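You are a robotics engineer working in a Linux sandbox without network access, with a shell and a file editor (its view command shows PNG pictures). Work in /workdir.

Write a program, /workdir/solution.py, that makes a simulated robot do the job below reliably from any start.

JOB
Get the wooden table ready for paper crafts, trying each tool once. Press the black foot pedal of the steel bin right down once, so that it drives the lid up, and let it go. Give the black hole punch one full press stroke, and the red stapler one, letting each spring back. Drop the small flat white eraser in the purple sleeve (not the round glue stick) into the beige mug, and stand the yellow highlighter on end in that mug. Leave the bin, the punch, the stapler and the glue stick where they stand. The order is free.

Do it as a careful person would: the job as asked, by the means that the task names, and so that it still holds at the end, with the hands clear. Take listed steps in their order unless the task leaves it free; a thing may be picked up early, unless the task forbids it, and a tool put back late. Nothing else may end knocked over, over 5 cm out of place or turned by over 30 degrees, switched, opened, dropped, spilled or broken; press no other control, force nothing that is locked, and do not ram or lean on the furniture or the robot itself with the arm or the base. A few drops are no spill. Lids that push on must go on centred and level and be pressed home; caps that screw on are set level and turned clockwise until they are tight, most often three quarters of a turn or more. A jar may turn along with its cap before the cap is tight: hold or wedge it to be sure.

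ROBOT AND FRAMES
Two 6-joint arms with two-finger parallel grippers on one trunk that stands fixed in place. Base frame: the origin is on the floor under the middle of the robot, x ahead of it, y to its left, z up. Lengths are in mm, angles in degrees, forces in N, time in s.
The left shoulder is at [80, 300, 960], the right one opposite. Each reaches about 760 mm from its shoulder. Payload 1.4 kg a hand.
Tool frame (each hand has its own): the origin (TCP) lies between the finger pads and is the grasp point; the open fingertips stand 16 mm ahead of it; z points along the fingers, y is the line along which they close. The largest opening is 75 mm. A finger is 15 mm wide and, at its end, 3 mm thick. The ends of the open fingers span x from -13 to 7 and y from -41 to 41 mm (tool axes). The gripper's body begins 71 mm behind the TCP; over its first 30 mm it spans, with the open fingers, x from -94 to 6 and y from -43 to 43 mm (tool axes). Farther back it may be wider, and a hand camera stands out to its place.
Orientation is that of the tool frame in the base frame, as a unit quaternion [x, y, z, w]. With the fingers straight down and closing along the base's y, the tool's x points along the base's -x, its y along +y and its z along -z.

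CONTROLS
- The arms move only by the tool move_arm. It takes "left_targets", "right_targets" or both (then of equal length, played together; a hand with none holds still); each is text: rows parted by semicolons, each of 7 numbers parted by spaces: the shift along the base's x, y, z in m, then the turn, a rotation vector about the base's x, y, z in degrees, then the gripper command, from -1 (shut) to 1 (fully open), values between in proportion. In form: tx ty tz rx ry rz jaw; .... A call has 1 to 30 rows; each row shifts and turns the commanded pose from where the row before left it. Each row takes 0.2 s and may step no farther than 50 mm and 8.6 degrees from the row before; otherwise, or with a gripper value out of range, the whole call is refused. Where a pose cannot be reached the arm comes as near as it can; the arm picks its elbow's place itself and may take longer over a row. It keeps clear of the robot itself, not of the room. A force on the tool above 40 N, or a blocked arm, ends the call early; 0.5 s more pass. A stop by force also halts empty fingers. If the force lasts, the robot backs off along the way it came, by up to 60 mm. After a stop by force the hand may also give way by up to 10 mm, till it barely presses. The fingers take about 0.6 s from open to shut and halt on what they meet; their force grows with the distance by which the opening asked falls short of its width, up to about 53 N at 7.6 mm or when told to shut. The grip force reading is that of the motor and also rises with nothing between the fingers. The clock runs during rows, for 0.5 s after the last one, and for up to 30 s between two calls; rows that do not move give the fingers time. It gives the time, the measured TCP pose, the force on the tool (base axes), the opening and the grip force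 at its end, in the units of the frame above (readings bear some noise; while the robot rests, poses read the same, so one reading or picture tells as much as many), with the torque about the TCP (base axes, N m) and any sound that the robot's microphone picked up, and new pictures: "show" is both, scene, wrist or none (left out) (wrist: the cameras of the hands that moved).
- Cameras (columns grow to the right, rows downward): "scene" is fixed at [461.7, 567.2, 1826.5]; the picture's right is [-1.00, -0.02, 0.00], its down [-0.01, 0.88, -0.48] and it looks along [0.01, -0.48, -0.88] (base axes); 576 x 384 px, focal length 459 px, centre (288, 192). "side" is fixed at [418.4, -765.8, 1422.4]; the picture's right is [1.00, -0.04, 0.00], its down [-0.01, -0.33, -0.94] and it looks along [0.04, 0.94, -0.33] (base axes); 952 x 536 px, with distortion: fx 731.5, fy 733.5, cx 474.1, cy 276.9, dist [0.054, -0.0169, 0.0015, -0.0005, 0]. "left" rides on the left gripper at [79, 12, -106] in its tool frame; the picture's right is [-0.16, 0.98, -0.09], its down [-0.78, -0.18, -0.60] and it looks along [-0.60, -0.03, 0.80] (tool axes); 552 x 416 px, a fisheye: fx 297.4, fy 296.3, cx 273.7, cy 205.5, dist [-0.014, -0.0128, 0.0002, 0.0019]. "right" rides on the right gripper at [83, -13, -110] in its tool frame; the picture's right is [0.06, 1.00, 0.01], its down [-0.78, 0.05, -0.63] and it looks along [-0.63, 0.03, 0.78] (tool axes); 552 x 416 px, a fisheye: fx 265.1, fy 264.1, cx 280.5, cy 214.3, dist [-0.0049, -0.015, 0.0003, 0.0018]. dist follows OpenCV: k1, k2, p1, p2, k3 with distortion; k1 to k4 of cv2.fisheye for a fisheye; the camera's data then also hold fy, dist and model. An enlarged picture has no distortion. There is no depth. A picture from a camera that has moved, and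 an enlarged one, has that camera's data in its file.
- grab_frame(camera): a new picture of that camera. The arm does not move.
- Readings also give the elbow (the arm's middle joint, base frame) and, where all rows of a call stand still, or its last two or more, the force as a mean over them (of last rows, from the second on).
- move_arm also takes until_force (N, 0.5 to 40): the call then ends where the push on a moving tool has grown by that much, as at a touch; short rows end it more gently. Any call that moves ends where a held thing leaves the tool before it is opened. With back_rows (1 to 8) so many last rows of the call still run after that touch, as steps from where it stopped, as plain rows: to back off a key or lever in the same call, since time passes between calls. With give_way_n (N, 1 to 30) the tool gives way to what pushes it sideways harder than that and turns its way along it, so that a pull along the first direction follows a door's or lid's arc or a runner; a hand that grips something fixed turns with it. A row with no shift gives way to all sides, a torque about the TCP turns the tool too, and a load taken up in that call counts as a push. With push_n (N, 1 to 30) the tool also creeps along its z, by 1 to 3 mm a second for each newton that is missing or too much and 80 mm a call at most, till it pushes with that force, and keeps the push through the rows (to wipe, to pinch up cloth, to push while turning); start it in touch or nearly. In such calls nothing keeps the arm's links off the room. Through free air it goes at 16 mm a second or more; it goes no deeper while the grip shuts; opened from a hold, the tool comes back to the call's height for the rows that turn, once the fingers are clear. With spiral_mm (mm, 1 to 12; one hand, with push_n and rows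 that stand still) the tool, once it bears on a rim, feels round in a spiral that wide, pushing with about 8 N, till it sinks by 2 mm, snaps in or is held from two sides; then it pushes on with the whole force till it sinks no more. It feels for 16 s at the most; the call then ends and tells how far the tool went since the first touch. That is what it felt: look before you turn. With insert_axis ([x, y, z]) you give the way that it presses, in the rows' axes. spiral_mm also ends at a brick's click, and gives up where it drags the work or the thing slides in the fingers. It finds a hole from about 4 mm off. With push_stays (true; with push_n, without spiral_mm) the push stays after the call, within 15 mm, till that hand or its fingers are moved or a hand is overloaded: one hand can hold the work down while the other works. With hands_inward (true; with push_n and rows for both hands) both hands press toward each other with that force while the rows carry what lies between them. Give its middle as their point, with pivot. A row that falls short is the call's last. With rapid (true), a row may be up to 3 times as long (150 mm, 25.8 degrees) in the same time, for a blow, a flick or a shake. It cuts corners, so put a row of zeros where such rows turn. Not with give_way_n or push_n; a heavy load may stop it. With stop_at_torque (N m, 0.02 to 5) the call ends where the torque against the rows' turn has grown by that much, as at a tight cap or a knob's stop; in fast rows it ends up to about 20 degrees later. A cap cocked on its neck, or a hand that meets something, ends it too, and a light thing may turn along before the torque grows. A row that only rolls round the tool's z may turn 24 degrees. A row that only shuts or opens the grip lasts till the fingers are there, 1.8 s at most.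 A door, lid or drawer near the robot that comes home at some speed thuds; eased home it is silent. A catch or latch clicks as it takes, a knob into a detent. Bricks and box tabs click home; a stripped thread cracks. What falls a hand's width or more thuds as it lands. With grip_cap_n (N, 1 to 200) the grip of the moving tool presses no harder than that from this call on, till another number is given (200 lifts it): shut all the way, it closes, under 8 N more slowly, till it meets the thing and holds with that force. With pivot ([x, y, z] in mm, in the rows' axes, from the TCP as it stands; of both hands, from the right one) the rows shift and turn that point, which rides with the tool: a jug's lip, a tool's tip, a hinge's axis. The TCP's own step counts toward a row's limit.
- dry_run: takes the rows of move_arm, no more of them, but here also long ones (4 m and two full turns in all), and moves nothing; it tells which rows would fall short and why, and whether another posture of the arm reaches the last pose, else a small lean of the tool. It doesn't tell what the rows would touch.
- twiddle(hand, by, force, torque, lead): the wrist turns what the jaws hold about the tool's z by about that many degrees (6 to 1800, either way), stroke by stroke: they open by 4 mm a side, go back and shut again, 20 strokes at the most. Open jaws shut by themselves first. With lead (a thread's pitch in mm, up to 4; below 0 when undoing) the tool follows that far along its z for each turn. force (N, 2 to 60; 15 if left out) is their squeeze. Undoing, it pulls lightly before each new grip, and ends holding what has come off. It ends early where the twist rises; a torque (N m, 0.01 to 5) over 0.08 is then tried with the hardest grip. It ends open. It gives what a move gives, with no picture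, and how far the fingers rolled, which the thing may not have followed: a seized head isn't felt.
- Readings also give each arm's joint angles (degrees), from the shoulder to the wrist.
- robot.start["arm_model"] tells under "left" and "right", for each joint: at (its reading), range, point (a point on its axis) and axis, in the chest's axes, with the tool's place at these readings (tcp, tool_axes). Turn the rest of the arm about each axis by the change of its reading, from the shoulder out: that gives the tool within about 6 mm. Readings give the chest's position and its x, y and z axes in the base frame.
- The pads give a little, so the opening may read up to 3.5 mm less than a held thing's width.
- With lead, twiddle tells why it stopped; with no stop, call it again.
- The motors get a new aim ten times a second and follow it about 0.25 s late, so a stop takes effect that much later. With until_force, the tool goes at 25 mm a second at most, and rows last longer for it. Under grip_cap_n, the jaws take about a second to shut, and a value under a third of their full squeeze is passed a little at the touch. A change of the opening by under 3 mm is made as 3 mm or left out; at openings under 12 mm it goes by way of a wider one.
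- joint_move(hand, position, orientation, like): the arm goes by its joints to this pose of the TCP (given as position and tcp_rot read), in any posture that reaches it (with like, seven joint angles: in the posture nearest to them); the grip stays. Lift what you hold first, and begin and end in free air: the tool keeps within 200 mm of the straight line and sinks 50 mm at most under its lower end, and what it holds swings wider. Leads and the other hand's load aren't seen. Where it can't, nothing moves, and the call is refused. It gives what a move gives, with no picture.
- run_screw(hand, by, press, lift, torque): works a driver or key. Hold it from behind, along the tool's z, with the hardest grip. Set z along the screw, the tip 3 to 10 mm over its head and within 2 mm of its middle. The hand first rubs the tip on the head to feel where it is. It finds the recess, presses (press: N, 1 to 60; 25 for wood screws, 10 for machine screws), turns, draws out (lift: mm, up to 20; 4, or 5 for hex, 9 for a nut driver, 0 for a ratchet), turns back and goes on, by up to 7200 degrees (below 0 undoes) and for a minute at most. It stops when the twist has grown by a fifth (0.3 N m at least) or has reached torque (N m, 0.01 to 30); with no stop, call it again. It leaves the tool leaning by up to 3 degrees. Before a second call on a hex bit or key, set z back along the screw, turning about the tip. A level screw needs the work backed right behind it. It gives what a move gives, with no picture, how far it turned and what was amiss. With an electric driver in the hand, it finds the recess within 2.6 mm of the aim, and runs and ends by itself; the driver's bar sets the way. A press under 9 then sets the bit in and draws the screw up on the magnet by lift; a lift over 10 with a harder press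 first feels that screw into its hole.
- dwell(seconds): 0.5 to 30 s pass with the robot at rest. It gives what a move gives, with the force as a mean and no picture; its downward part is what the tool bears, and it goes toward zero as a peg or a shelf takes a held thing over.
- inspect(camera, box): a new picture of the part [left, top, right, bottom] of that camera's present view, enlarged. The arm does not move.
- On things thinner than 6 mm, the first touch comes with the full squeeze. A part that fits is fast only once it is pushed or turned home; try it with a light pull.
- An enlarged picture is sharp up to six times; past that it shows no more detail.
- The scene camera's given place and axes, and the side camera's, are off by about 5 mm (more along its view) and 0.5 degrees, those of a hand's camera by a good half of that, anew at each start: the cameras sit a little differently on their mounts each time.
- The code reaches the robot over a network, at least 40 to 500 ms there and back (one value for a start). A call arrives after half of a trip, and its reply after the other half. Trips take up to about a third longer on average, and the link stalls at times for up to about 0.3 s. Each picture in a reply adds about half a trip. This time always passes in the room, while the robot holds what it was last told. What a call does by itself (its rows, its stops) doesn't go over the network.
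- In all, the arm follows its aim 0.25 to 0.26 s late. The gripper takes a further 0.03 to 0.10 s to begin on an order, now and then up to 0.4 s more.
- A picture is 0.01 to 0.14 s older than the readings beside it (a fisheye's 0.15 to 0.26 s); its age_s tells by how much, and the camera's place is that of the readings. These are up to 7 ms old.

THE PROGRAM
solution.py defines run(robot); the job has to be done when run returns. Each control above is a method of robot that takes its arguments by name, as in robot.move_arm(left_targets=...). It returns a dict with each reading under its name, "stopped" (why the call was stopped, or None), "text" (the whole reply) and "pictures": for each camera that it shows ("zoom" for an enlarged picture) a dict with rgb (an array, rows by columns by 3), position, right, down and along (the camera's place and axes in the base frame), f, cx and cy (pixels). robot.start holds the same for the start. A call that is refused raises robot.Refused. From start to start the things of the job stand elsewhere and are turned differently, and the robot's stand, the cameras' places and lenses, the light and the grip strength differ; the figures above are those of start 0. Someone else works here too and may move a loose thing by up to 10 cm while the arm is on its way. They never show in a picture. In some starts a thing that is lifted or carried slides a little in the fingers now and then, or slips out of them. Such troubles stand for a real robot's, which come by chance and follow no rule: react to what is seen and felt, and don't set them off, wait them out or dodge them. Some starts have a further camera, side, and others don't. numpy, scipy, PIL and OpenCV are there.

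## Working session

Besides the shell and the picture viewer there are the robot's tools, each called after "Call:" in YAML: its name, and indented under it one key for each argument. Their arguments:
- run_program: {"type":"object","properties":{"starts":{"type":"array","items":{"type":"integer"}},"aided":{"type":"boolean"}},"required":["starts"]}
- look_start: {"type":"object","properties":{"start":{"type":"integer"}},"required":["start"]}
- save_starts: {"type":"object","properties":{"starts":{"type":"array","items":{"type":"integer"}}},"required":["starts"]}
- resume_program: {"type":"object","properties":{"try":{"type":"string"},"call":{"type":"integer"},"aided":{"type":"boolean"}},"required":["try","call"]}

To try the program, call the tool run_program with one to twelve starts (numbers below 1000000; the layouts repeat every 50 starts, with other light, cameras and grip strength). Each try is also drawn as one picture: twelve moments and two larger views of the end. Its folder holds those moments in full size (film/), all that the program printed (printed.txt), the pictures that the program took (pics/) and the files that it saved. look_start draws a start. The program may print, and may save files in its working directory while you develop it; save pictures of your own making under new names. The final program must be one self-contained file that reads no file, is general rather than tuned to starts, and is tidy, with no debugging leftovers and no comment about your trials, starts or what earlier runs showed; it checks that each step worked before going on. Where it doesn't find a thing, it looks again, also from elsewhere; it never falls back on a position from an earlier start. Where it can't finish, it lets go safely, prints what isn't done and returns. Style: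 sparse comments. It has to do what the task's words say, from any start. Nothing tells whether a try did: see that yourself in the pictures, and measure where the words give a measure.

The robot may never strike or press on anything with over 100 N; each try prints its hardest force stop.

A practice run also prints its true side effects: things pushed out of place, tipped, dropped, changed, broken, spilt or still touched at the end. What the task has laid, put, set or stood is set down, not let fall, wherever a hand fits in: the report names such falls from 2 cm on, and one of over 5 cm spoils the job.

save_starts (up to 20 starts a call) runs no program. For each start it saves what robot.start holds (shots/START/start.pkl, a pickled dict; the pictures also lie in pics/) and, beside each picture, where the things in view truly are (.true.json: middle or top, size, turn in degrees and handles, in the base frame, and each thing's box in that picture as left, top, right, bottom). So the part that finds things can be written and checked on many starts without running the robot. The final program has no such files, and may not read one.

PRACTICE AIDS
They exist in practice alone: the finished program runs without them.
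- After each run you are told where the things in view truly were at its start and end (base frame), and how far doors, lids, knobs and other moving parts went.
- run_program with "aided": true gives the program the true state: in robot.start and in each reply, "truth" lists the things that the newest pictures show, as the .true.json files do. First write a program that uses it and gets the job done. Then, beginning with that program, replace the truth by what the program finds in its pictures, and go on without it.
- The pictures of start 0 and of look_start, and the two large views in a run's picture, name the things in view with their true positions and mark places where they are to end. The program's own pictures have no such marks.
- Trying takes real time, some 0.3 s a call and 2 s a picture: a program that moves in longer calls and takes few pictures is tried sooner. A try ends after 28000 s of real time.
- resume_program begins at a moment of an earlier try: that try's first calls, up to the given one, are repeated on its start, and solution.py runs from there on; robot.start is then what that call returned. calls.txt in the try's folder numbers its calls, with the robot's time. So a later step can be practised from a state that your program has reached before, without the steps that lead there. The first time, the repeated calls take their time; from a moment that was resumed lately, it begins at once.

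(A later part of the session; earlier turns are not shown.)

```bash
cd /workdir && cat src/55_plans.py src/60_job.py src/70_run.py
```

```text
# Choosing how the hands go about each step.

Lever = namedtuple('Lever', 'spots z stroke drift slope leeway')
LEVERS = {BIN: Lever([(155, 0), (155, -24), (155, 24)], 44, 27, 2, 0, (12, 14)),
          PUNCH: Lever([(33, 0), (33, -18), (33, 18), (33, -34), (33, 34)], 67, 17, 8, .14, (11, 11)),
          STAPLER: Lever([(33, 0)], 60, 15, 4, 0, (11, 8))}
PRESS_FORCE = 26
GRASP_PLAY, RELEASE_PLAY = 28, 16
END_GRIP = {ERASER: 0, HIGHLIGHTER: 46}
BANKS = {ERASER: range(-15, 16, 5), HIGHLIGHTER: range(-30, 31, 5)}
SKEWS = {GRASP_PLAY: (-20, -10, 0, 10, 20), GRASP_PLAY + 24: (-50, -40, -30, 30, 40, 50)}


class Plan(namedtuple('Plan', 'cost arm thing offsets turns hold opening direct', defaults=[None] * 5 + [0, True])):
    """Tool poses about a thing, from where the hand waits to where it acts."""

    def goal(self, table):
        return self.thing.point(table) + self.offsets[-1]

    def way(self, table):
        way = self.arm.joints(self.thing.point(table) + self.offsets, self.turns)
        if self.arm.slack(way).min() < -6:
            raise Trouble(f'the way is out of reach of the {self.arm.side} arm')
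        return way


class Hold(namedtuple('Hold', 'name middle angle')):
    """Where a thing lies between the fingers: its middle in the tool frame, and its axis from x toward z."""

    @property
    def axis(self):
        return turn(1, -self.angle)[:, 0]

    def changed(self, swing, slide):
        return Hold(self.name, turn(1, -swing) @ (self.middle + slide * self.axis), self.angle + swing)

    def balls(self):
        size = SIZES[self.name]
        centres = self.middle + np.linspace(-.5, .5, 8)[:, None] * (size.length - size.width) * self.axis
        return np.c_[centres, np.full(8, size.width / 2 + 1)]


def tilt(R):
    return np.arccos(np.clip(-R[..., 2, 2], -1, 1)) / DEG


def cheapest(plans):
    return min(plans, key=lambda plan: plan.cost, default=Plan(np.inf))


def pinches(name, insets, leans, banks, skews):
    """Ways to pinch a lying thing with the fingertips on the table, in its frame: poses, holds and their costs."""
    size = SIZES[name]
    flip, inset, lean, bank, skew = grid((0, 180), insets, leans, banks, skews).T
    R = turn(2, (flip + skew) * DEG) @ turn(0, bank * DEG) @ turn(1, -lean * DEG) @ turn(0, np.pi)
    tips = grid((-5, 3), (-size.width / 2 - 3, size.width / 2 + 3), TIP[2:])
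    depth = (size.height / 2 + (R[:, 2] @ tips.T).min(1)) / R[:, 2, 2]
    p = size.height / 2 * UP - inset[:, None] * turn(2, flip * DEG)[:, :, 0] - depth[:, None] * R[:, :, 2]
    offsets = p + np.multiply.outer([60, 22, 0], unit(UP - R[:, :, 2]))
    middles = depth[:, None] * UP + inset[:, None] * turn(1, -lean * DEG)[:, :, 0]
    holds = [Hold(name, middle, angle) for middle, angle in zip(middles, lean * DEG)]
    return offsets, R, holds, bank ** 2 / 12 + skew ** 2 / 16 + lean ** 2 / 150


class Planner:
    def __init__(self, scene):
        self.scene = scene
        self.in_mug = []

    def obstacles(self, arm, but=None):
        blocks = TRUNK + self.scene.blocks(but)
        blocks += [Block(other.root[0] + 80, other.root[1], 0, 230, 70, 50, 2000)
                   for other in self.scene.arms if other is not arm]
        if BIN not in self.scene.things:
            blocks.append(Block(*arm.root[:2], 0, 5000, 5000, 5000, 2000, 5000 - 410))
        return blocks

    def press(self, name, setback=0):
        scene, thing, lever = self.scene, self.scene.things[name], LEVERS[name]
        origin, axes = thing.frame(scene.table)
        handle, *rest = thing.blocks(scene.table)
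        plans = []
        for arm, (x, y) in itertools.product(scene.arms, lever.spots):
            spot = axes @ [x - setback, y, lever.z - 2 * lever.slope * setback]
            R = arm.orientations(origin + spot)
            R = R[tilt(R) < 82]
            p = spot + 2 * UP - R @ (TIP - [0, 0, 3]) + 5 * np.clip(5 * R[:, 2:, 0], -1, 1) * R[:, :, 0]
            pressed = p + lever.drift * axes[:, 0] - (lever.stroke + 6) * UP
            offsets = np.array([p + 30 * UP - 35 * R[:, :, 2], p + 14 * UP, p, pressed])
            ways = arm.joints(origin + offsets, R)
            strained = arm.strained(ways[-1], -PRESS_FORCE * UP)
            blocks = self.obstacles(arm, name) + [block for block in rest if block.top > handle.top]
            cost = arm.awkwardness(ways, blocks, 0, touched=[scene.table_block()])
            cost += arm.awkwardness(ways[2:3], [], 0, touched=[handle._replace(top=scene.table + spot[2] - 5)]) / 2
            lag = angle_between(arm.pose(strained)[1], R) / DEG
            cost += tilt(R) / 2 + 3 * np.maximum(tilt(R) - 70, 0) + lag + np.maximum(lag - 48, 0) + y ** 2 / 120
            cost[arm.slack(strained) < 1] = np.inf
            i = cost.argmin()
            astride = abs(R[i, :, 1] @ axes[:, 1]) > .7 and abs(R[i, 2, 1]) < .12
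            plans.append(Plan(cost[i], arm, thing, offsets[:3, i], R[i], opening=12 * astride))
        return cheapest(plans)

    def pinch_costs(self, arm, name, places, offsets, R, play):
        """How awkward each pinch is for the thing lying at each place."""
        yaws = turn(2, places[:, 2])
        origins = np.c_[places[:, :2], np.full(len(places), self.scene.table)]
        ways = arm.joints(origins[:, None] + np.einsum('pij,snj->spni', yaws, offsets), yaws[:, None] @ R)
        cost = arm.awkwardness(ways.reshape(len(offsets), -1, 6), self.obstacles(arm, name), SIZES[name].width + play,
                               touched=[self.scene.table_block()])
        return cost.reshape(len(places), len(R))

    def grasps(self, name, insets):
        """The best grasp for each arm and lean, the cheapest first."""
        thing = self.scene.things[name]
        yaw = turn(2, thing.place[2])

        def grasp(arm, lean, play):
            offsets, R, holds, cost = pinches(name, insets, [lean], BANKS[name], SKEWS[play])
            cost += self.pinch_costs(arm, name, thing.place[None], offsets, R, play)[0]
            i = cost.argmin()
            return Plan(cost[i], arm, thing, offsets[:, i] @ yaw.T, yaw @ R[i], holds[i], SIZES[name].width + play)

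        plans = [cheapest(grasp(arm, lean, play) for play in SKEWS)
                 for arm, lean in itertools.product(self.scene.arms, range(-50, 51, 10))]
        return sorted((plan for plan in plans if np.isfinite(plan.cost)), key=lambda plan: plan.cost)

    def pick(self, name, detour):
        """A grasp to take the thing to the mug or, if that is worth the detour, to lay it more handily first."""
        plans = [plan._replace(cost=plan.cost + self.deliver(plan.arm, plan.hold).cost)
                 for plan in self.grasps(name, [END_GRIP[name]])]
        if cheapest(plans).cost > detour + 30:
            plans += [plan._replace(cost=plan.cost / 2 + self.lay(plan.arm, plan.hold).cost + detour, direct=False)
                      for plan in self.grasps(name, np.array([0, -1, 1]) * SIZES[name].length / 4)[:4]]
        return cheapest(plans)

    def lay(self, arm, hold):
        """Lays the held thing down among the other things, where it can be taken up well for the mug."""
        name, scene = hold.name, self.scene
        hull = ConvexHull(np.vstack(scene.on_table)[:, :2])
        places = grid(*(np.arange(low, high, 25) for low, high in zip(hull.min_bound, hull.max_bound)),
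                      np.arange(0, 180, 20) * DEG)
        along = np.multiply.outer(np.linspace(-.5, .5, 5) * SIZES[name].length, turn(2, places[:, 2])[:, :, 0])
        points = np.c_[places[:, :2], np.full(len(places), scene.table)] + along
        inside = (points[1:4, :, :2] @ hull.equations[:, :2].T + hull.equations[:, 2]).max((0, 2)) < 5
        free = np.min([block.footprint().gap(points) for block in scene.blocks(but=name)], (0, 1)) > 35
        places = places[inside & free & (length(places[:, :2] - arm.root[:2]) < 620)]
        if not len(places):
            return Plan(np.inf)
        afterwards = np.full(len(places), 500.)
        for other, lean in itertools.product(scene.arms, (-20, 0, 10, 20, 30)):
            offsets, R, holds, cost = pinches(name, [END_GRIP[name]], [lean], (-14, -7, 0, 7, 14), [0])
            cost += self.deliver(other, holds[2]).cost
            if np.isfinite(cost).any():
                cost = cost + self.pinch_costs(other, name, places, offsets, R, GRASP_PLAY)
                afterwards = np.minimum(afterwards, cost.min(1))
        inset = hold.middle[0] / np.cos(hold.angle)
        offsets, R, _, cost = pinches(name, [inset], [hold.angle / DEG], BANKS[name], [0])
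        now = scene.things[name].place if name in scene.things else arm.pose(arm.q)[0]
        cost = cost / 4 + self.pinch_costs(arm, name, places, offsets, R, GRASP_PLAY) / 2
        cost += (afterwards + length(places[:, :2] - now[:2]) / 15)[:, None]
        place, i = np.unravel_index(cost.argmin(), cost.shape)
        yaw = turn(2, places[place, 2])
        return Plan(cost[place, i], arm, Thing(None, [*places[place], 1]), offsets[:, i] @ yaw.T, yaw @ R[i], hold)

    def deliver(self, arm, hold):
        return self.drop(arm, hold) if hold.name == ERASER else self.stand(arm, hold)

    def drop(self, arm, hold):
        """Holds the eraser as deep in the mug as the fingers fit, if possible leaving the middle free."""
        R = arm.orientations(self.scene.things[MUG].point(self.scene.table))
        steepness = abs(R[:, 2] @ hold.axis)
        waiting = (MUG_RIM + 40 + 25 * steepness)[:, None] * UP
        plans = []
        for depth, aside in [(24, 8), (24, -8), (24, 0), (12, 0), (0, 0), (-12, 0), (-24, 0)]:
            offsets = np.linspace(waiting, (MUG_RIM - depth) * UP, 3) - R @ (hold.middle + [0, aside, 0])
            cost = 32 - depth - abs(aside) + tilt(R) / 4 + 25 * steepness ** 8
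            plans.append(self.into_mug(arm, hold, offsets, np.array([R] * 3), cost, hold.balls()))
        return cheapest(plans)

    def footings(self, ups):
        """For each lean of the highlighter, two places for its foot from which it can't topple far, and their costs."""
        feet, lean = disc_grid(29, 4) @ np.eye(2, 3), np.arccos(ups[:, 2:])
        falls = (ups * [1, 1, 0])[:, None] + 3.5 * DEG * CIRCLE[::3]
        rocks_back = length(falls)[..., None] < 8 * DEG
        ahead = unit(np.where(rocks_back, -falls, falls)) @ feet.T
        resting = np.arctan((np.sqrt(ahead ** 2 + 36 ** 2 - length(feet) ** 2) - ahead) / (MUG_RIM - MUG_FLOOR)) / DEG
        toppling = np.clip(length(falls) / DEG / 4 - .75, .1, 1)
        cost = (toppling[..., None] * resting ** 2).mean(1) / 25 + (lean / DEG) ** 2 / 40 + length(feet) ** 2 / 120
        for block in self.in_mug:
            cost += 4 * np.clip(14 - block.gap(feet), 0, 12)
        at_rim = length(feet[:, :2] + (MUG_RIM * ups[:, :2] / ups[:, 2:])[:, None])
        costs = np.stack([cost + np.maximum(at_rim - limit, 0) ** 2 / 8 for limit in (20, 29)], 1)
        heights = MUG_FLOOR + SIZES[HIGHLIGHTER].width / 2 * np.sin(lean)
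        return feet[costs.argmin(-1)] + heights[..., None] * UP, costs.min(-1)

    def stand(self, arm, hold):
        """Holds the highlighter upright in the mug with its end on the floor; far out, the hand tips on its way."""
        mug = self.scene.things[MUG].point(self.scene.table)
        end = hold.middle + SIZES[HIGHLIGHTER].length / 2 * hold.axis
        leans = Rotation.from_rotvec(np.r_[disc_grid(3, 2), disc_grid(33, 5.5)] @ np.eye(2, 3) * DEG).as_matrix()
        feet, costs = self.footings(leans[:, :, 2])
        R = leans[:, None] @ turn(2, np.arange(0, 360, 15) * DEG) @ turn(1, hold.angle + np.pi / 2)
        lean, choice, yaw = np.nonzero(arm.slack(arm.joints(mug + feet[:, :, None] - R[:, None] @ end, R[:, None])) > 0)
        foot, cost, R = feet[lean, choice], costs[lean, choice], R[lean, yaw]
        heights = np.array([1, .7, .4, .12, 0])[:, None, None]
        plans = []
        for tipping in (0, 15):
            turns = Rotation.from_rotvec(np.outer(heights * tipping * DEG, unit(np.cross(mug - arm.root, UP))))
            turns = turns.as_matrix()[:, None] @ R
            offsets = (1 - heights ** 2 / 2) * foot + heights * (MUG_RIM + 24) * UP - turns @ end
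            plans.append(self.into_mug(arm, hold, offsets, turns, cost + tipping / 2, NOTHING))
        return cheapest(plans)

    def into_mug(self, arm, hold, offsets, turns, cost, load):
        if not len(cost):
            return Plan(np.inf)
        mug = self.scene.things[MUG]
        ways = arm.joints(mug.point(self.scene.table) + offsets[[0, -1]], turns[[0, -1]])
        blocks = self.obstacles(arm, hold.name) + [self.scene.table_block()]
        cost = cost + arm.awkwardness(ways, blocks, SIZES[hold.name].width + RELEASE_PLAY, load)
        i = cost.argmin()
        return Plan(cost[i], arm, mug, offsets[:, i], turns[:, i], hold)


# The job.

NEEDED = [STAPLER, HIGHLIGHTER, ERASER, MUG, PUNCH, BIN]
GRIP_FORCE, MOST_FORCE = 30, 29
MOST_LAG, BRIEF_LAG = 35 * DEG, 46 * DEG
FLEX = .08


class Workshop:
    def __init__(self, robot):
        self.robot = robot
        self.arms = [Arm(robot, side) for side in ('left', 'right')]
        self.scene = Scene(self.arms)
        self.planner = Planner(self.scene)
        self.fixed = [camera for camera in ('scene', 'side') if camera in robot.start['pictures']]
        self.random = np.random.default_rng(0)
        self.held, self.misses, self.gone_from = None, [], {}
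        for arm in self.arms:
            self.scene.add_view(arm.side, robot.start['pictures'][arm.side])
        self.scene.forget_views()

    def travel(self, arm, goal):
        for other in self.arms:
            if other is not arm:
                self.park(other)
        arm.travel(goal, self.planner.obstacles(arm) + [self.scene.table_block()])

    def park(self, arm):
        if length(arm.command - PARKED) > .01:
            arm.travel(PARKED + arm.offsets, self.planner.obstacles(arm) + [self.scene.table_block()])

    # Looking.

    def picture(self, camera):
        view = self.scene.add_view(camera, self.robot.grab_frame(camera=camera)['pictures'][camera])
        self.scene.fit([view], self.scene.things.values())
        return view

    def close_ups(self, point, radius):
        views = []
        for camera in self.fixed:
            whole = View(self.robot.start['pictures'][camera], None)
            size, pixel = np.array([whole.width, whole.height]), whole.project(point)
            if (pixel > 0).all() and (pixel < size).all():
                half = np.minimum(radius / whole.grain(point) * size / whole.height, size / 2)
                centre = np.clip(pixel, half, size - half)
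                reply = self.robot.inspect(camera=camera, box=np.r_[centre - half, centre + half].astype(int).tolist())
                views.append(self.scene.add_view(camera, reply['pictures']['zoom']))
        self.scene.fit(views, self.scene.things.values())
        return views

    def viewpoint(self, arm, point, steep):
        """A free posture in which the hand's camera looks past the fingers at the point, from a new side."""
        q = self.random.uniform(LOWEST + 6 * DEG, HIGHEST - 6 * DEG, (60000, 6)) * [0, 1, 1, 1, .7, 1]
        sights = np.array([[-.42, 0, .9]])
        if steep:
            sights = self.random.uniform([-.34, -.8, .9], [-.15, .8, .9], (len(q), 3))
            sights[:, 0] -= self.random.uniform(size=len(q)) * sights[:, 1] ** 2
        p, R = arm.pose(q)
        eye, ahead = p + R @ arm.camera, (R @ unit(sights)[..., None])[..., 0]
        distance = (eye[:, 2] - point[2]) / np.maximum(-ahead[:, 2], .01)
        met, wanted = eye + distance[:, None] * ahead - arm.root, point - arm.root
        q[:, 0] = np.arctan2(wanted[1], wanted[0]) - np.arctan2(met[:, 1], met[:, 0])
        cost = distance / 200 + 3 * ahead[:, 2] + 10 * steep * length(ahead[:, :2]) + .25 * length(q - arm.aim)
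        useful = (abs(length(met[:, :2]) - length(wanted[:2])) < 25) & (distance > 190) & (arm.slack(q) > 4)
        useful &= np.minimum(eye[:, 0], p[:, 0]) > arm.root[0] + 150
        q, cost = q[useful], cost[useful]
        p, R = arm.pose(q)
        for view in self.scene.views:
            cost += 1.5 * np.exp(-(length(p + R @ arm.camera - view.eye) / 120) ** 2)
        roof = self.scene.table_block()._replace(top=self.scene.table + 80)
        cost[arm.room(q, self.planner.obstacles(arm) + [roof], arm.jaws, arm.load) < 40] = np.inf
        return q[cost.argmin()] if np.isfinite(cost).any() else arm.aim

    def glance(self, arm):
        arm.rest(.6)
        return self.picture(arm.side)

    def look_at(self, arm, point, steep=False):
        self.travel(arm, self.viewpoint(arm, point, steep))
        return self.glance(arm)

    def arms_near(self, point):
        nearest, other = sorted(self.arms, key=lambda arm: length(point - arm.root))
        busy = [arm for arm in self.arms if len(arm.load)]
        return busy or [nearest] + [other] * int(length(point - other.root) < 850)

    def survey(self):
        scene = self.scene
        for arm in self.arms:
            arm.shift(max(1010 - arm.pose(arm.aim)[0][2], 1) * UP, 40)
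            arm.follow(PARKED)
        for camera in self.fixed:
            self.picture(camera)
        spots = [place for name in NEEDED[:4] for _, _, place in scene.leads(name, 1)]
        middle = np.r_[np.median(spots or [[500, 0]], axis=0), scene.table]
        leftward = unit(np.cross(UP, middle))
        looks = [(arm, middle) for arm in self.arms_near(middle)]
        looks += [(self.arms_near(middle + d * leftward)[0], middle + d * leftward) for d in (-300, -150, 150)]
        for arm, point in sorted(looks, key=lambda look: look[0].side, reverse=True):
            self.look_at(arm, point)
        missing = [name for name in NEEDED if not scene.find(name)]
        for name in missing[::-1]:
            self.search(name)
        for name, d in ((GLUE, 100), (NAPKINS, 0)):
            if not scene.find(name):
                beyond = middle + 180 * np.cross(leftward, UP) + d * leftward
                self.look_at(self.arms_near(beyond)[0], beyond)
                scene.find(name)
        scene.fit(scene.views, scene.things.values())

    def search(self, name, near=None):
        """Looks for a thing from more and more places."""
        scene = self.scene
        for attempt in range(7):
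            leads = [place for _, _, place in scene.leads(name, 2)]
            if near is not None and attempt < 3:
                place = near[:2]
            elif leads and attempt % 3 < 2:
                place = leads[attempt // 3 % len(leads)]
            else:
                place = self.arms[attempt % 2].root[:2] + 500 * turn(2, self.random.uniform(-.9, .9))[:2, 0]
            point = np.r_[place, scene.table]
            arms = self.arms_near(point)
            self.look_at(arms[attempt % 2 % len(arms)], point)
            if attempt in (0, 3):
                self.close_ups(point, 200)
            if scene.find(name):
                return True
        return False

    def locate(self, name, near=None):
        if name not in self.scene.things and not self.scene.find(name) and not self.search(name, near):
            raise Trouble(f'the {name} is not to be seen')

    def all_in_place(self, arm, name, strict):
        """Checks from where the hand waits that nothing has been moved, and finds again what has."""
        scene = self.scene
        scene.forget_views()
        self.glance(arm)
        self.picture(self.fixed[0])
        if scene.votes(name) < 1 or min(map(scene.votes, scene.things)) < 0:
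            for camera in self.fixed[1:]:
                self.picture(camera)
        in_place = True
        for other, thing in list(scene.things.items()):
            if scene.votes(other) < (strict and other == name):
                del scene.things[other]
                if other == name:
                    self.locate(name, thing.place)
                    in_place = False
                elif scene.find(other):
                    in_place &= length(scene.things[other].place[:2] - thing.place[:2]) < 8
                else:
                    scene.things[other] = thing
        return in_place

    def still_there(self, arm, name):
        """A last look before the hand acts. A thing that has gone is forgotten, but only once from each place."""
        scene, place = self.scene, self.scene.things[name].place[:2]
        scene.forget_views()
        for camera in [arm.side] + self.fixed:
            scene.add_view(camera, self.robot.grab_frame(camera=camera)['pictures'][camera])
            if scene.votes(name, 8) > 0:
                break
        if scene.votes(name, 8) < 0 and length(place - self.gone_from.get(name, np.inf)) > 8:
            self.gone_from[name] = place
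            del scene.things[name]
        scene.forget_views()
        return name in scene.things

    def find_again(self, name, near):
        scene = self.scene
        scene.forget_views()
        self.look_at(self.arms_near(near)[0], np.r_[near[:2], scene.table])
        for camera in self.fixed:
            self.picture(camera)
        return scene.find(name)

    def look_into_mug(self, arm, name):
        scene = self.scene
        scene.forget_views()
        floor = scene.things[MUG].point(scene.table, z=MUG_FLOOR)
        for attempt in range(3):
            views = self.close_ups(floor + 60 * UP, 110) if attempt == 1 else [self.look_at(arm, floor, steep=True)]
            for view in views:
                if scene.shows_in_mug(view, name):
                    if name == ERASER:
                        self.planner.in_mug = [scene.on_mug_floor(view, name)]
                    return True
        return False

    # Acting.

    def approach(self, name, make_plan):
        for attempt in range(4):
            self.locate(name)
            plan = make_plan()
            if not np.isfinite(plan.cost):
                raise Trouble(f'no hand can get at the {name}')
            plan.arm.jaws = plan.opening
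            self.travel(plan.arm, plan.way(self.scene.table)[0])
            if self.all_in_place(plan.arm, name, strict=attempt == 0):
                return plan
        raise Trouble(f'the place of the {name} stays uncertain')

    def press(self, name):
        scene, stroke = self.scene, LEVERS[name].stroke
        plan = self.approach(name, lambda: self.planner.press(name, 7 * self.misses.count(name)))
        arm, way, touch = plan.arm, plan.way(scene.table), plan.goal(scene.table)
        arm.follow(way[1], step=15)
        arm.sink_to(touch + 8 * UP, 0)
        if not self.still_there(arm, name):
            arm.follow(way[0], step=15)
            self.find_again(name, touch)
            raise Trouble(f'the {name} has been moved')
        arm.slide_to(touch - 3 * UP, 6)
        aims, travels, home = [way[0], way[1], arm.aim], [0, 0], False
        try:
            home = self.bear_down(plan, touch, aims, travels)
            if home:
                arm.rest(1)
            arm.follow(*aims[-2:2:-2], *aims[2::-1], step=16)
        except Trouble as trouble:
            print(trouble)
        if travels[-1] < (.45 if home else .7) * stroke:
            self.misses.append(name)
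            raise Trouble(f'the {name} went down by only {travels[-1]:.0f} mm')

    def bear_down(self, plan, touch, aims, travels):
        """Raises the force step by step till the lever yields no more, or returns False if the fingers slide off."""
        arm, (forward, aside, _) = plan.arm, turn(2, plan.thing.place[2]).T
        lever, top = LEVERS[plan.thing.shape.name], np.r_[touch[:2], min(arm.pose(arm.q)[0][2], touch[2] + 2)]

        def pressing(force, deeper=0):
            q = arm.joints(arm.pose(arm.q)[0] - 1.5 * slip - deeper * UP, plan.turns)
            return arm.strained(q, force * (left * lever.slope * forward - UP))

        left, slip = 1, (arm.pose(arm.q)[0] - top) * [1, 1, 0]
        for force in np.arange(3.5, MOST_FORCE, 2.5):
            lag = angle_between(arm.pose(pressing(force))[1], arm.pose(arm.q)[1])
            aims.append(pressing(force * min(MOST_LAG / lag, 1)))
            if lag > MOST_LAG:
                # An arm that stays farther behind its aim counts as blocked, so the last push is a brief one.
                peak = pressing(min(force * BRIEF_LAG / lag, force * (1.05 + left), MOST_FORCE), left * lever.stroke)
                arm.follow(peak, peak, peak, peak, aims[-1], step=20)
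            else:
                arm.follow(aims[-1], step=12)
            moved = arm.pose(arm.q + FLEX * (arm.q - arm.aim))[0] - top
            left = np.clip(1 + moved[2] / lever.stroke, 0, 1)
            slip = moved * [1, 1, 0] - (1 - left) * lever.drift * forward
            if max(abs(slip @ np.c_[forward, aside]) - lever.leeway) > force / 8 or -moved[2] > lever.stroke + 14:
                return False
            travels.append(-moved[2])
            if lag > MOST_LAG or travels[-3] > max(.75 * lever.stroke, travels[-1] - 2.5):
                break
        return True

    def holding(self):
        if self.held:
            arm, size = self.held.arm, SIZES[self.held.hold.name]
            if arm.jaws > 0 or not size.height - 6 < arm.opening < size.width + 5:
                self.held, arm.load = None, NOTHING
        return self.held is not None

    def take(self, name, detour):
        scene = self.scene
        plan = self.approach(name, lambda: self.planner.pick(name, detour))
        arm, way, goal = plan.arm, plan.way(scene.table), plan.goal(scene.table) - 2 * UP
        arm.follow(way[1], step=15)
        arm.sink_to(goal, 5)
        if self.still_there(arm, name):
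            del scene.things[name]
            if arm.pose(arm.q)[0][2] > goal[2] + 4:
                arm.grip(plan.opening - GRASP_PLAY + 8)
                arm.sink_to(goal, 0)
            self.held, arm.load = plan, plan.hold.balls()
            arm.grip(0, grip_cap_n=GRIP_FORCE)
            if not self.holding():
                arm.grip(plan.opening)
        arm.follow(*way[-2::-1], step=15)
        if not self.holding():
            self.find_again(name, goal)
            raise Trouble(f'the {name} is not in the hand')

    def let_go(self, plan, into=None):
        arm, name, way, deeper = plan.arm, plan.hold.name, plan.way(self.scene.table), 0 if into else 2
        arm.follow(*way[:-1], step=15)
        arm.sink_to(plan.goal(self.scene.table) - deeper * UP, deeper)
        miss = length(arm.pose(arm.q)[0] - plan.goal(self.scene.table))
        if not into or self.still_there(arm, into) and miss < 25:
            arm.grip(SIZES[name].width + RELEASE_PLAY)
        kept = self.holding()
        arm.follow(*way[-2::-1], step=12)
        if kept:
            raise Trouble(f'the {name} did not go into the {into}')

    def lay_down(self):
        plan = self.planner.lay(self.held.arm, self.held.hold)
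        if not np.isfinite(plan.cost):
            plan = self.held
        self.travel(plan.arm, plan.way(self.scene.table)[0])
        self.let_go(plan)

    def deliver(self):
        """Takes the held thing to the mug; if it has shifted badly in the fingers, it is laid down instead."""
        scene, planner, arm = self.scene, self.planner, self.held.arm
        for _ in range(3):
            plan = self.approach(MUG, lambda: planner.deliver(arm, self.held.hold))
            if not self.holding():
                raise Trouble(f'the {plan.hold.name} has slipped out')
            if plan.hold.name == ERASER:
                return self.let_go(plan, MUG)
            self.close_ups(arm.pose(arm.q)[0] - 40 * UP, 130)
            hold = scene.in_hand(arm, plan.hold)
            if length(hold.balls() - plan.hold.balls()).max() < 4:
                break
            self.held, arm.load = self.held._replace(hold=hold), hold.balls()
            if planner.deliver(arm, hold).cost > plan.cost + 50:
                return self.lay_down()
        self.let_go(plan, MUG)

    def put_in_mug(self, name):
        scene = self.scene
        self.locate(MUG)
        self.locate(name)
        for attempt in range(8):
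            mug = scene.things[MUG].point(scene.table)
            try:
                if not self.holding():
                    self.take(name, 50 + 15 * attempt)
                if self.held.direct:
                    self.deliver()
                else:
                    self.lay_down()
            except (Trouble, self.robot.Refused) as trouble:
                print(trouble)
            arm = max(self.arms, key=lambda arm: length(arm.command - PARKED))
            hand, lost = arm.pose(arm.q)[0], not self.holding() and name not in scene.things
            if MUG not in scene.things and not self.find_again(MUG, mug):
                self.locate(MUG, mug)
            if lost and length(hand[:2] - scene.things[MUG].place[:2]) < 110 and self.look_into_mug(arm, name):
                return
            if lost and not self.find_again(name, hand):
                self.locate(name, hand)
        raise Trouble(f'the {name} did not get into the mug')


def attempt(robot, tries, step, *arguments):
    for _ in range(tries):
        try:
            step(*arguments)
            return True
        except (Trouble, robot.Refused) as trouble:
            print(trouble)
    return False


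def run(robot):
    shop = Workshop(robot)
    attempt(robot, 2, shop.survey)
    undone = [f'pressing the {name}' for name in LEVERS if not attempt(robot, 4, shop.press, name)]
    for name in (ERASER, HIGHLIGHTER):
        if not attempt(robot, 1, shop.put_in_mug, name):
            undone.append(f'putting the {name} into the mug')
        if shop.holding():
            attempt(robot, 2, shop.lay_down)
    for arm in shop.arms:
        if not attempt(robot, 2, shop.park, arm):
            undone.append(f'taking the {arm.side} hand away')
    print('Not done: ' + ', '.join(undone) if undone else 'Done.')
```

```bash
cd /workdir && cat src/10_head.py src/20_shapes.py src/30_arm.py
```

```text
"""Press the pedal, the punch and the stapler, and put the eraser and the highlighter into the mug.

Outlines of simple solid models are matched to all pictures in one least-squares fit, which gives the
things' places, the table's height and the errors of the cameras and joints together. Units: mm, rad, N.
"""
import itertools
from collections import namedtuple

import cv2
import numpy as np
from scipy.linalg import block_diag
from scipy.spatial import ConvexHull
from scipy.spatial.transform import Rotation

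UP = np.array([0., 0., 1.])
DEG = np.pi / 180


class Trouble(Exception):
    """A step did not work."""


def turn(axis, angle):
    angle = np.asarray(angle, float)
    i, j = (axis + 1) % 3, (axis + 2) % 3
    R = np.zeros(angle.shape + (3, 3))
    R[..., axis, axis] = 1
    R[..., i, i] = R[..., j, j] = np.cos(angle)
    R[..., j, i] = np.sin(angle)
    R[..., i, j] = -np.sin(angle)
    return R


def angle_between(A, B):
    return np.arccos(np.clip(((A * B).sum((-1, -2)) - 1) / 2, -1, 1))


def length(v):
    return np.sqrt(np.square(v).sum(-1))


def unit(v):
    return v / (length(v)[..., None] + 1e-12)


def grid(*axes):
    return np.stack(np.meshgrid(*axes, indexing='ij'), -1).reshape(-1, len(axes)).astype(float)


def disc_grid(radius, step):
    axis = step * np.arange(-int(radius / step), int(radius / step) + 1)
    points = grid(axis, axis)
    return points[length(points) <= radius]


class Block(namedtuple('Block', 'x y yaw a b corner top wall bottom', defaults=[0, 0])):
    """An upright prism with rounded corners, or a tube if it has a wall."""

    def footprint(self):
        return self._replace(top=1e4, wall=0, bottom=0)

    def gap(self, points):
        dx, dy = points[..., 0] - self.x, points[..., 1] - self.y
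        u = np.abs(dx * np.cos(self.yaw) + dy * np.sin(self.yaw)) - self.a + self.corner
        v = np.abs(dy * np.cos(self.yaw) - dx * np.sin(self.yaw)) - self.b + self.corner
        side = corner_distance(u, v) - self.corner
        if self.wall:
            side = np.maximum(side, -side - self.wall)
        return corner_distance(side, np.maximum(points[..., 2] - self.top, self.bottom - points[..., 2]))


def corner_distance(u, v):
    return np.sqrt(np.maximum(u, 0) ** 2 + np.maximum(v, 0) ** 2) + np.minimum(np.maximum(u, v), 0)


# Shapes: the origin lies on the table; x points to the handle, the pedal or the free end.

def slab(x0, x1, half, z0, z1, corner=0.):
    arc = np.linspace(0, np.pi / 2, min(10, int(corner / 3) + 1))
    rim = np.c_[(x1 - x0) / 2 - corner * (1 - np.cos(arc)), half - corner * (1 - np.sin(arc))]
    return np.array([((x0 + x1) / 2 + i * x, j * y, z) for x, y in rim for i, j, z in grid((-1, 1), (-1, 1), (z0, z1))])


def drum(radius, z0, z1):
    return slab(-radius, radius, radius, z0, z1, radius)


def rod(x0, x1, radius, height):
    return drum(radius, x0, x1)[:, ::-1] + height * UP


def mirrored(*corners):
    return np.r_[corners, np.multiply(corners, [1, -1, 1])]


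class Part:
    """A convex piece of one colour."""

    def __init__(self, colour, corners, wall=0):
        self.colour, self.corners, self.wall = colour, corners, wall
        self.planes = np.unique(ConvexHull(corners).equations.round(4), axis=0)
        self.middle, self.half = (corners.min(0) + corners.max(0)) / 2, np.ptp(corners, axis=0) / 2
        self.rounding = (self.half[:2].sum() - np.abs(corners - self.middle)[:, :2].sum(1).max()) / (2 - 2 ** .5)


class Shape:
    """The first part is the one that must be seen; the spots are patches of colour to search for."""

    def __init__(self, name, spots, *parts, size_error=.01):
        self.name, self.spots, self.parts, self.size_error = name, spots, parts, size_error
        self.radius = max(length(part.corners[:, :2]).max() for part in parts)


Spot = namedtuple('Spot', 'colour x z width ring slim', defaults=[0, False])
Size = namedtuple('Size', 'length width height')

ERASER, HIGHLIGHTER, MUG, STAPLER, PUNCH, BIN = 'eraser', 'highlighter', 'mug', 'stapler', 'hole punch', 'bin'
GLUE, NAPKINS = 'glue stick', 'napkin holder'
MUG_RIM, MUG_FLOOR = 100, 5
SIZES = {ERASER: Size(62, 22, 12), HIGHLIGHTER: Size(122, 17, 17)}
SHAPES = [
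    Shape(STAPLER, [Spot('red', 0, 46, 50)],
          Part('red', mirrored((67, 9, 44.5), (67, 9, 55.5), (60, 17, 47), (58, 16, 55), (50, 8, 60.5), (10, 18, 52),
                               (10, 10, 59), (-30, 10, 52.5), (-66, 17, 28), (-68, 17, 37), (-71, 8, 41),
                               (-71, 10, 25))),
          Part('dark', slab(-74.5, 73.5, 18, 1, 7, 10)), Part('dark', slab(-68, -40, 11.5, 9, 25)), size_error=.04),
    Shape(HIGHLIGHTER, [Spot('yellow', 4, 9, 42, slim=True)],
          Part('yellow', rod(-52, 60, 8.5, 8.5)), Part('pale', rod(-61, -52, 7.9, 8.5))),
    Shape(ERASER, [Spot('purple', -11, 7, 20)],
          Part('purple', slab(-28, 7, 11, 0, 11.8)), Part('cream', slab(7, 30.5, 10.6, 0, 11.3)),
          Part(None, slab(-32, -28, 12.5, -1.5, 13))),
    Shape(ERASER, [Spot('purple', -11, 7, 20)],
          Part('purple', slab(-28, 7, 5.9, 0, 22)), Part('cream', slab(7, 30.5, 5.6, .4, 21.6)),
          Part(None, slab(-32, -28, 7.4, -1.5, 23))),
    Shape(MUG, [Spot('pale', 0, MUG_RIM, 40)],
          Part('pale', drum(49.5, MUG_RIM, MUG_RIM + 1), wall=5), Part('cream', drum(50, 3, MUG_RIM), wall=5),
          Part('cream', slab(75.5, 86, 4.5, 30, 78)), Part('cream', slab(50, 77, 4.5, 78, 85)),
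          Part('cream', slab(50, 77, 4.5, 24, 30))),
    Shape(BIN, [Spot('dark', 0, 12, 9, 124), Spot('dark', 152, 42, 28)],
          Part('dark', slab(126, 174, 46, 35, 44, 12)), Part('dark', drum(124.5, 0, 24)),
          Part(None, drum(122, 24, 375)), Part(None, slab(110, 146, 35, 345, 370))),
    Shape(PUNCH, [Spot('dark', 0, 32, 55)],
          Part('dark', mirrored((44, 48, 62.5), (43, 48.5, 69), (21.5, 51, 62.5), (-5, 50.5, 53), (-32, 48.5, 36.5),
                                (-30.5, 49, 35))),
          Part('dark', slab(-49, 48.5, 53, 1, 15, 8)), Part('dark', slab(-40.5, -10, 47.5, 15, 35)), size_error=.04),
    Shape(GLUE, [Spot('purple', 0, 78, 20)],
          Part('purple', drum(12, 61, 97)), Part('cream', drum(12.5, 0, 58)), size_error=.05),
    Shape(GLUE, [Spot('purple', 30, 12, 20)],
          Part('purple', rod(12, 48, 12, 12.5)), Part('cream', rod(-49, 10, 12.5, 12.5)), size_error=.05),
    Shape(NAPKINS, [Spot('pale', 0, 90, 70)], Part('pale', slab(-80, 80, 27, 0, 178, 9)), size_error=.05),
]
OPEN_FINGER = np.array([(7.2, 37.5, 14.2), (7.2, 38.7, 14.2), (-6.1, 37.5, 14.2),
                        (7.2, 37.5, -30), (7.2, 50.3, -30), (-37.6, 37.5, -30)])
OPEN_FINGERS = Shape('fingers', [Spot('dark', 0, 0, 0)],
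                     Part('dark', OPEN_FINGER), Part('dark', OPEN_FINGER * [1, -1, 1]))


def shape_of(name):
    return next(shape for shape in SHAPES if shape.name == name)


# Arms. The joints are azimuth, shoulder, elbow, and the wrist's pitch, yaw and roll.

UPPER_ARM, FOREARM, WRIST = 264., np.array([245., 0., 60.]), 74.
WRIST_IN_TOOL = np.array([-44., 0., -166.3])
TOOL_AXES = turn(1, np.pi / 2)
TIP = np.array([0., 0., 16.])
WIDEST = 75
STIFFNESS = np.array([80., 80., 80., 10., 10., 10.]) * 1000
LOWEST = np.array([-140, -60, 22, -88, -88, -118]) * DEG
HIGHEST = np.array([140, 118, 175, 88, 88, 118]) * DEG
PARKED = np.array([0, -35, 120, 55, 0, 0]) * DEG
TRUNK = [Block(0, 0, 0, 130, 410, 0, 910), Block(-60, 0, 0, 60, 60, 60, 2000)]

# The hand as balls (x, y, z, radius) in the tool frame; a finger's y counts from its pad.
FINGER = np.array([(-1, 2, 11, 5), (0, 3, 1, 7), (-11, 3, 0, 7), (-2, 5, -12, 9), (-20, 4, -12, 9), (-3, 8, -25, 11),
                   (-18, 7, -25, 10), (-33, 6, -26, 10), (-5, 13, -39, 14), (-26, 12, -39, 13), (-45, 9, -40, 12),
                   (-7, 18, -55, 17), (-32, 17, -55, 16), (-57, 14, -55, 15), (-80, 12, -68, 14)], float)
PALM = np.r_[grid((-10, -44, -78), (-28, 0, 28), [-76], [17]), grid([-44], [0], (-95, -130, -165), [33])]
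NOTHING = np.zeros((0, 4))


class Arm:
    """Poses and joint angles are true ones: what is read, plus the offsets that the pictures reveal."""

    def __init__(self, robot, side):
        self.robot, self.side = robot, side
        self.root = self.nominal_root = np.array([60., 300. if side == 'left' else -300., 960.])
        self.offsets = np.zeros(6)
        self.load, self.stopped = NOTHING, False
        self.read(robot.start)
        self.command, self.jaws = self.reading, self.opening
        p, R = self.pose(self.reading)
        self.camera = (robot.start['pictures'][side]['position'] - p) @ R
        self.bracket = np.array([(*self.camera + [7, 0, -9] + t * ([-20, 0, -125] - self.camera), radius)
                                 for t, radius in ((0, 17), (.25, 10), (.5, 10), (.75, 10))])

    @property
    def q(self):
        return self.reading + self.offsets

    @property
    def aim(self):
        return self.command + self.offsets

    def links(self, q):
        A = turn(2, q[..., 0])
        shoulder = self.root + 20 * A[..., 0]
        elbow = shoulder + UPPER_ARM * (A @ turn(1, q[..., 1]))[..., 2]
        B = A @ turn(1, q[..., 1] + q[..., 2] - np.pi / 2)
        knuckle = elbow + B @ FOREARM
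        C = B @ turn(1, q[..., 3])
        wrist = knuckle + WRIST * C[..., 0]
        R = C @ turn(2, q[..., 4]) @ turn(0, q[..., 5]) @ TOOL_AXES
        return wrist - R @ WRIST_IN_TOOL, R, [wrist + 65 * C[..., 2], *np.linspace(knuckle, elbow, 5)]

    def pose(self, q):
        return self.links(q)[:2]

    def joints(self, p, R):
        wrist = p + R @ WRIST_IN_TOOL - self.root
        azimuth = np.arctan2(wrist[..., 1], wrist[..., 0])
        M = turn(2, -azimuth) @ R @ TOOL_AXES.T
        pitch = np.arctan2(-M[..., 2, 0], M[..., 0, 0])
        yaw = np.arcsin(np.clip(M[..., 1, 0], -1, 1))
        roll = np.arctan2(-M[..., 1, 2], M[..., 1, 1])
        r = length(wrist[..., :2]) - 20 - WRIST * np.cos(pitch)
        z = wrist[..., 2] + WRIST * np.sin(pitch)
        fore = length(FOREARM)
        bend = np.arccos(np.clip((r * r + z * z - UPPER_ARM ** 2 - fore ** 2) / (2 * UPPER_ARM * fore), -1, 1))
        shoulder = np.arctan2(r, z) - np.arctan2(fore * np.sin(bend), UPPER_ARM + fore * np.cos(bend))
        elbow = bend + np.arctan2(FOREARM[2], FOREARM[0])
        return np.stack([azimuth, shoulder, elbow, pitch - shoulder - elbow + np.pi / 2, yaw, roll], -1)

    def strained(self, q, force):
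        """The aim at which the joints' springs press the fingertips with this force."""
        here, beside = (p + R @ TIP for p, R in (self.pose(q[..., None, :] + d * np.eye(6)) for d in (0, 1e-4)))
        return q + (beside - here) / 1e-4 @ force / STIFFNESS

    def slack(self, q):
        return np.minimum(q - self.offsets - LOWEST, HIGHEST + self.offsets - q).min(-1) / DEG

    def orientations(self, point):
        azimuth = np.arctan2(point[1] - self.root[1], point[0] - self.root[0])
        pitch, yaw, roll = grid(range(0, 101, 5), range(-60, 61, 10), range(-120, 121, 15)).T * DEG
        return turn(2, azimuth) @ turn(1, pitch) @ turn(2, yaw) @ turn(0, roll) @ TOOL_AXES

    def balls(self, q, opening, load=NOTHING):
        finger = FINGER + [0, opening / 2, 0, 0]
        hand = np.r_[finger, finger * [1, -1, 1, 1], PALM, self.bracket, load]
        p, R, forearm = self.links(q)
        centres = np.concatenate([p[..., None, :] + hand[:, :3] @ R.swapaxes(-1, -2), np.stack(forearm, -2)], -2)
        return centres, np.r_[hand[:, 3], [48] * len(forearm)]

    def room(self, q, blocks, opening, load=NOTHING, touched=()):
        """The least gap to the blocks; toward the fingertips, less of a gap to the touched ones is enough."""
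        centres, radii = self.balls(q, opening, load)
        grace = np.maximum(20 - length(centres - centres[..., :1, :]) / 6, 0)
        grace[..., len(FINGER):2 * len(FINGER)] = grace[..., :len(FINGER)]
        gaps = np.full(centres.shape[:-1], np.inf)
        for block, extra in [(block, 0) for block in blocks] + [(block, grace) for block in touched]:
            gaps = np.minimum(gaps, block.gap(centres) + extra)
        return (gaps - radii).min(-1)

    def awkwardness(self, ways, blocks, opening, load=NOTHING, touched=()):
        """A cost for each way (stations by ways by joints), infinite where it is out of reach or too tight."""
        slack = self.slack(ways).min(0)
        cost = 2 * np.maximum(10 - slack, 0) + 3 * np.abs(ways[-1, :, 4:]).sum(1)
        cost[slack < 2] = np.inf
        able = np.isfinite(cost)
        if able.any():
            room = self.room(ways[:, able], blocks, opening, load, touched).min(0)
            cost[able] += np.where(room > -4, np.maximum(20 - room, 0) ** 2 / 4 + 40 * np.maximum(2 - room, 0), np.inf)
        return cost

    def read(self, reply):
        R = Rotation.from_quat(reply[self.side + '_tcp_rot']).as_matrix()
        self.reading = self.joints(reply[self.side + '_position'] + (self.root - self.nominal_root), R)
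        self.opening = reply[self.side + '_opening']

    def rest(self, seconds):
        self.read(self.robot.dwell(seconds=seconds))

    def follow(self, *stations, step=40, **options):
        """Moves the aim through these joint angles, by at most so many mm a row."""
        commands = [self.command]
        for station in stations:
            way = np.linspace(commands[-1], station - self.offsets, 600)
            p, R = self.pose(way)
            effort = np.maximum(length(np.diff(p, axis=0)) / step, angle_between(R[1:], R[:-1]) / (step * .19 * DEG))
            effort = np.r_[0, np.cumsum(effort + 1e-9)]
            commands += list(way[np.searchsorted(effort, np.linspace(0, effort[-1], int(effort[-1]) + 2)[1:])])
        p, R = self.pose(np.array(commands))
        turns = Rotation.from_matrix(R[1:] @ R[:-1].swapaxes(1, 2)).as_rotvec() / DEG
        rows = [' '.join(f'{v:.6f}' for v in (*shift / 1000, *twist, min(2 * self.jaws / WIDEST - 1, 1)))
                for shift, twist in zip(np.diff(p, axis=0), turns)]
        for first in range(0, len(rows), 30):
            reply = self.robot.move_arm(**{self.side + '_targets': '; '.join(rows[first:first + 30])}, **options)
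            self.read(reply)
            self.command = self.reading if reply['stopped'] else commands[min(first + 30, len(rows))]
            if reply['stopped']:
                self.get_clear()
                raise Trouble(f'the {self.side} arm {reply["stopped"]}')

    def get_clear(self):
        """Rises after a stop and finds its aim again: the lags on the way up and on the way down cancel."""
        if self.stopped:
            return
        self.stopped, lags = True, []
        try:
            for rise in (70, -20):
                self.shift(rise * UP)
                lags.append(self.command - self.reading)
            self.command = self.command - np.mean(lags, 0)
        finally:
            self.stopped = False

    def shift(self, by, step=15):
        p, R = self.pose(self.aim)
        stations = self.joints(np.linspace(p, p + by, int(length(by) / (.9 * step)) + 2)[1:], R)
        self.follow(*np.clip(stations, LOWEST + self.offsets, HIGHEST + self.offsets), step=step)

    def slide_to(self, goal, step=15):
        """Goes straight to the goal, making up for the present lag behind the aim."""
        self.shift(goal - self.pose(self.q)[0], step)

    def sink_to(self, goal, most=10):
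        """Goes to a goal below, and aims up to so much deeper while the tool stays above it."""
        self.slide_to(goal, 10)
        for _ in range(3):
            miss = goal - self.pose(self.q)[0]
            miss = np.clip(miss, [-4, -4, -most], [4, 4, 0])
            if length(miss) < 1.5:
                break
            most += miss[2]
            self.shift(miss, 6)

    def grip(self, opening, **options):
        self.jaws = opening
        self.follow(self.aim, self.aim, **options)

    def travel(self, goal, blocks):
        """Goes through free air, by way of two more postures if the direct way is too tight."""
        ends, opening, random = np.array([self.aim, goal]), max(self.jaws, self.opening), np.random.default_rng(0)
        places, rooms = self.pose(ends)[0], self.room(ends, blocks, opening, self.load)

        def free(a, b, margin):
            way = np.linspace(a, b, 36)
            needed = (rooms - 2 + length(self.pose(way)[0][..., None, :] - places) / 8).min(-1)
            return (self.room(way, blocks, opening, self.load) >= np.minimum(needed, margin)).all(0)

        def exits(end, margin):
            drawn_in, onward = (PARKED - end) * [0, 1, 1, 1, .5, 0], ends.mean(0) - end
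            steps = random.uniform(size=(200, 2)) @ [drawn_in, onward] + random.normal(0, .25, (200, 6))
            q = end + np.linspace(0, 1, 200)[:, None] ** .7 * steps
            return q[(self.slack(q) >= min(2, self.slack(end))) & free(end, q, margin)]

        if free(*ends, 25):
            return self.follow(goal)
        for margin in (25, 12, 5):
            routes = np.array(list(itertools.product(ends[:1], exits(ends[0], margin), exits(goal, margin), [goal])))
            spans = length(np.diff(routes, axis=1)) + length(np.diff(self.pose(routes)[0], axis=1)) / 150
            thinned = (np.linspace(0, 1, 1200) ** 2 * (len(routes) - 1)).astype(int)
            for batch in np.split(routes[np.argsort(spans.sum(1))[thinned]], 20):
                usable = batch[free(batch[:, 1], batch[:, 2], margin)]
                if len(usable):
                    return self.follow(*usable[0, 1:])
        raise Trouble(f'the {self.side} arm has no free way')
```

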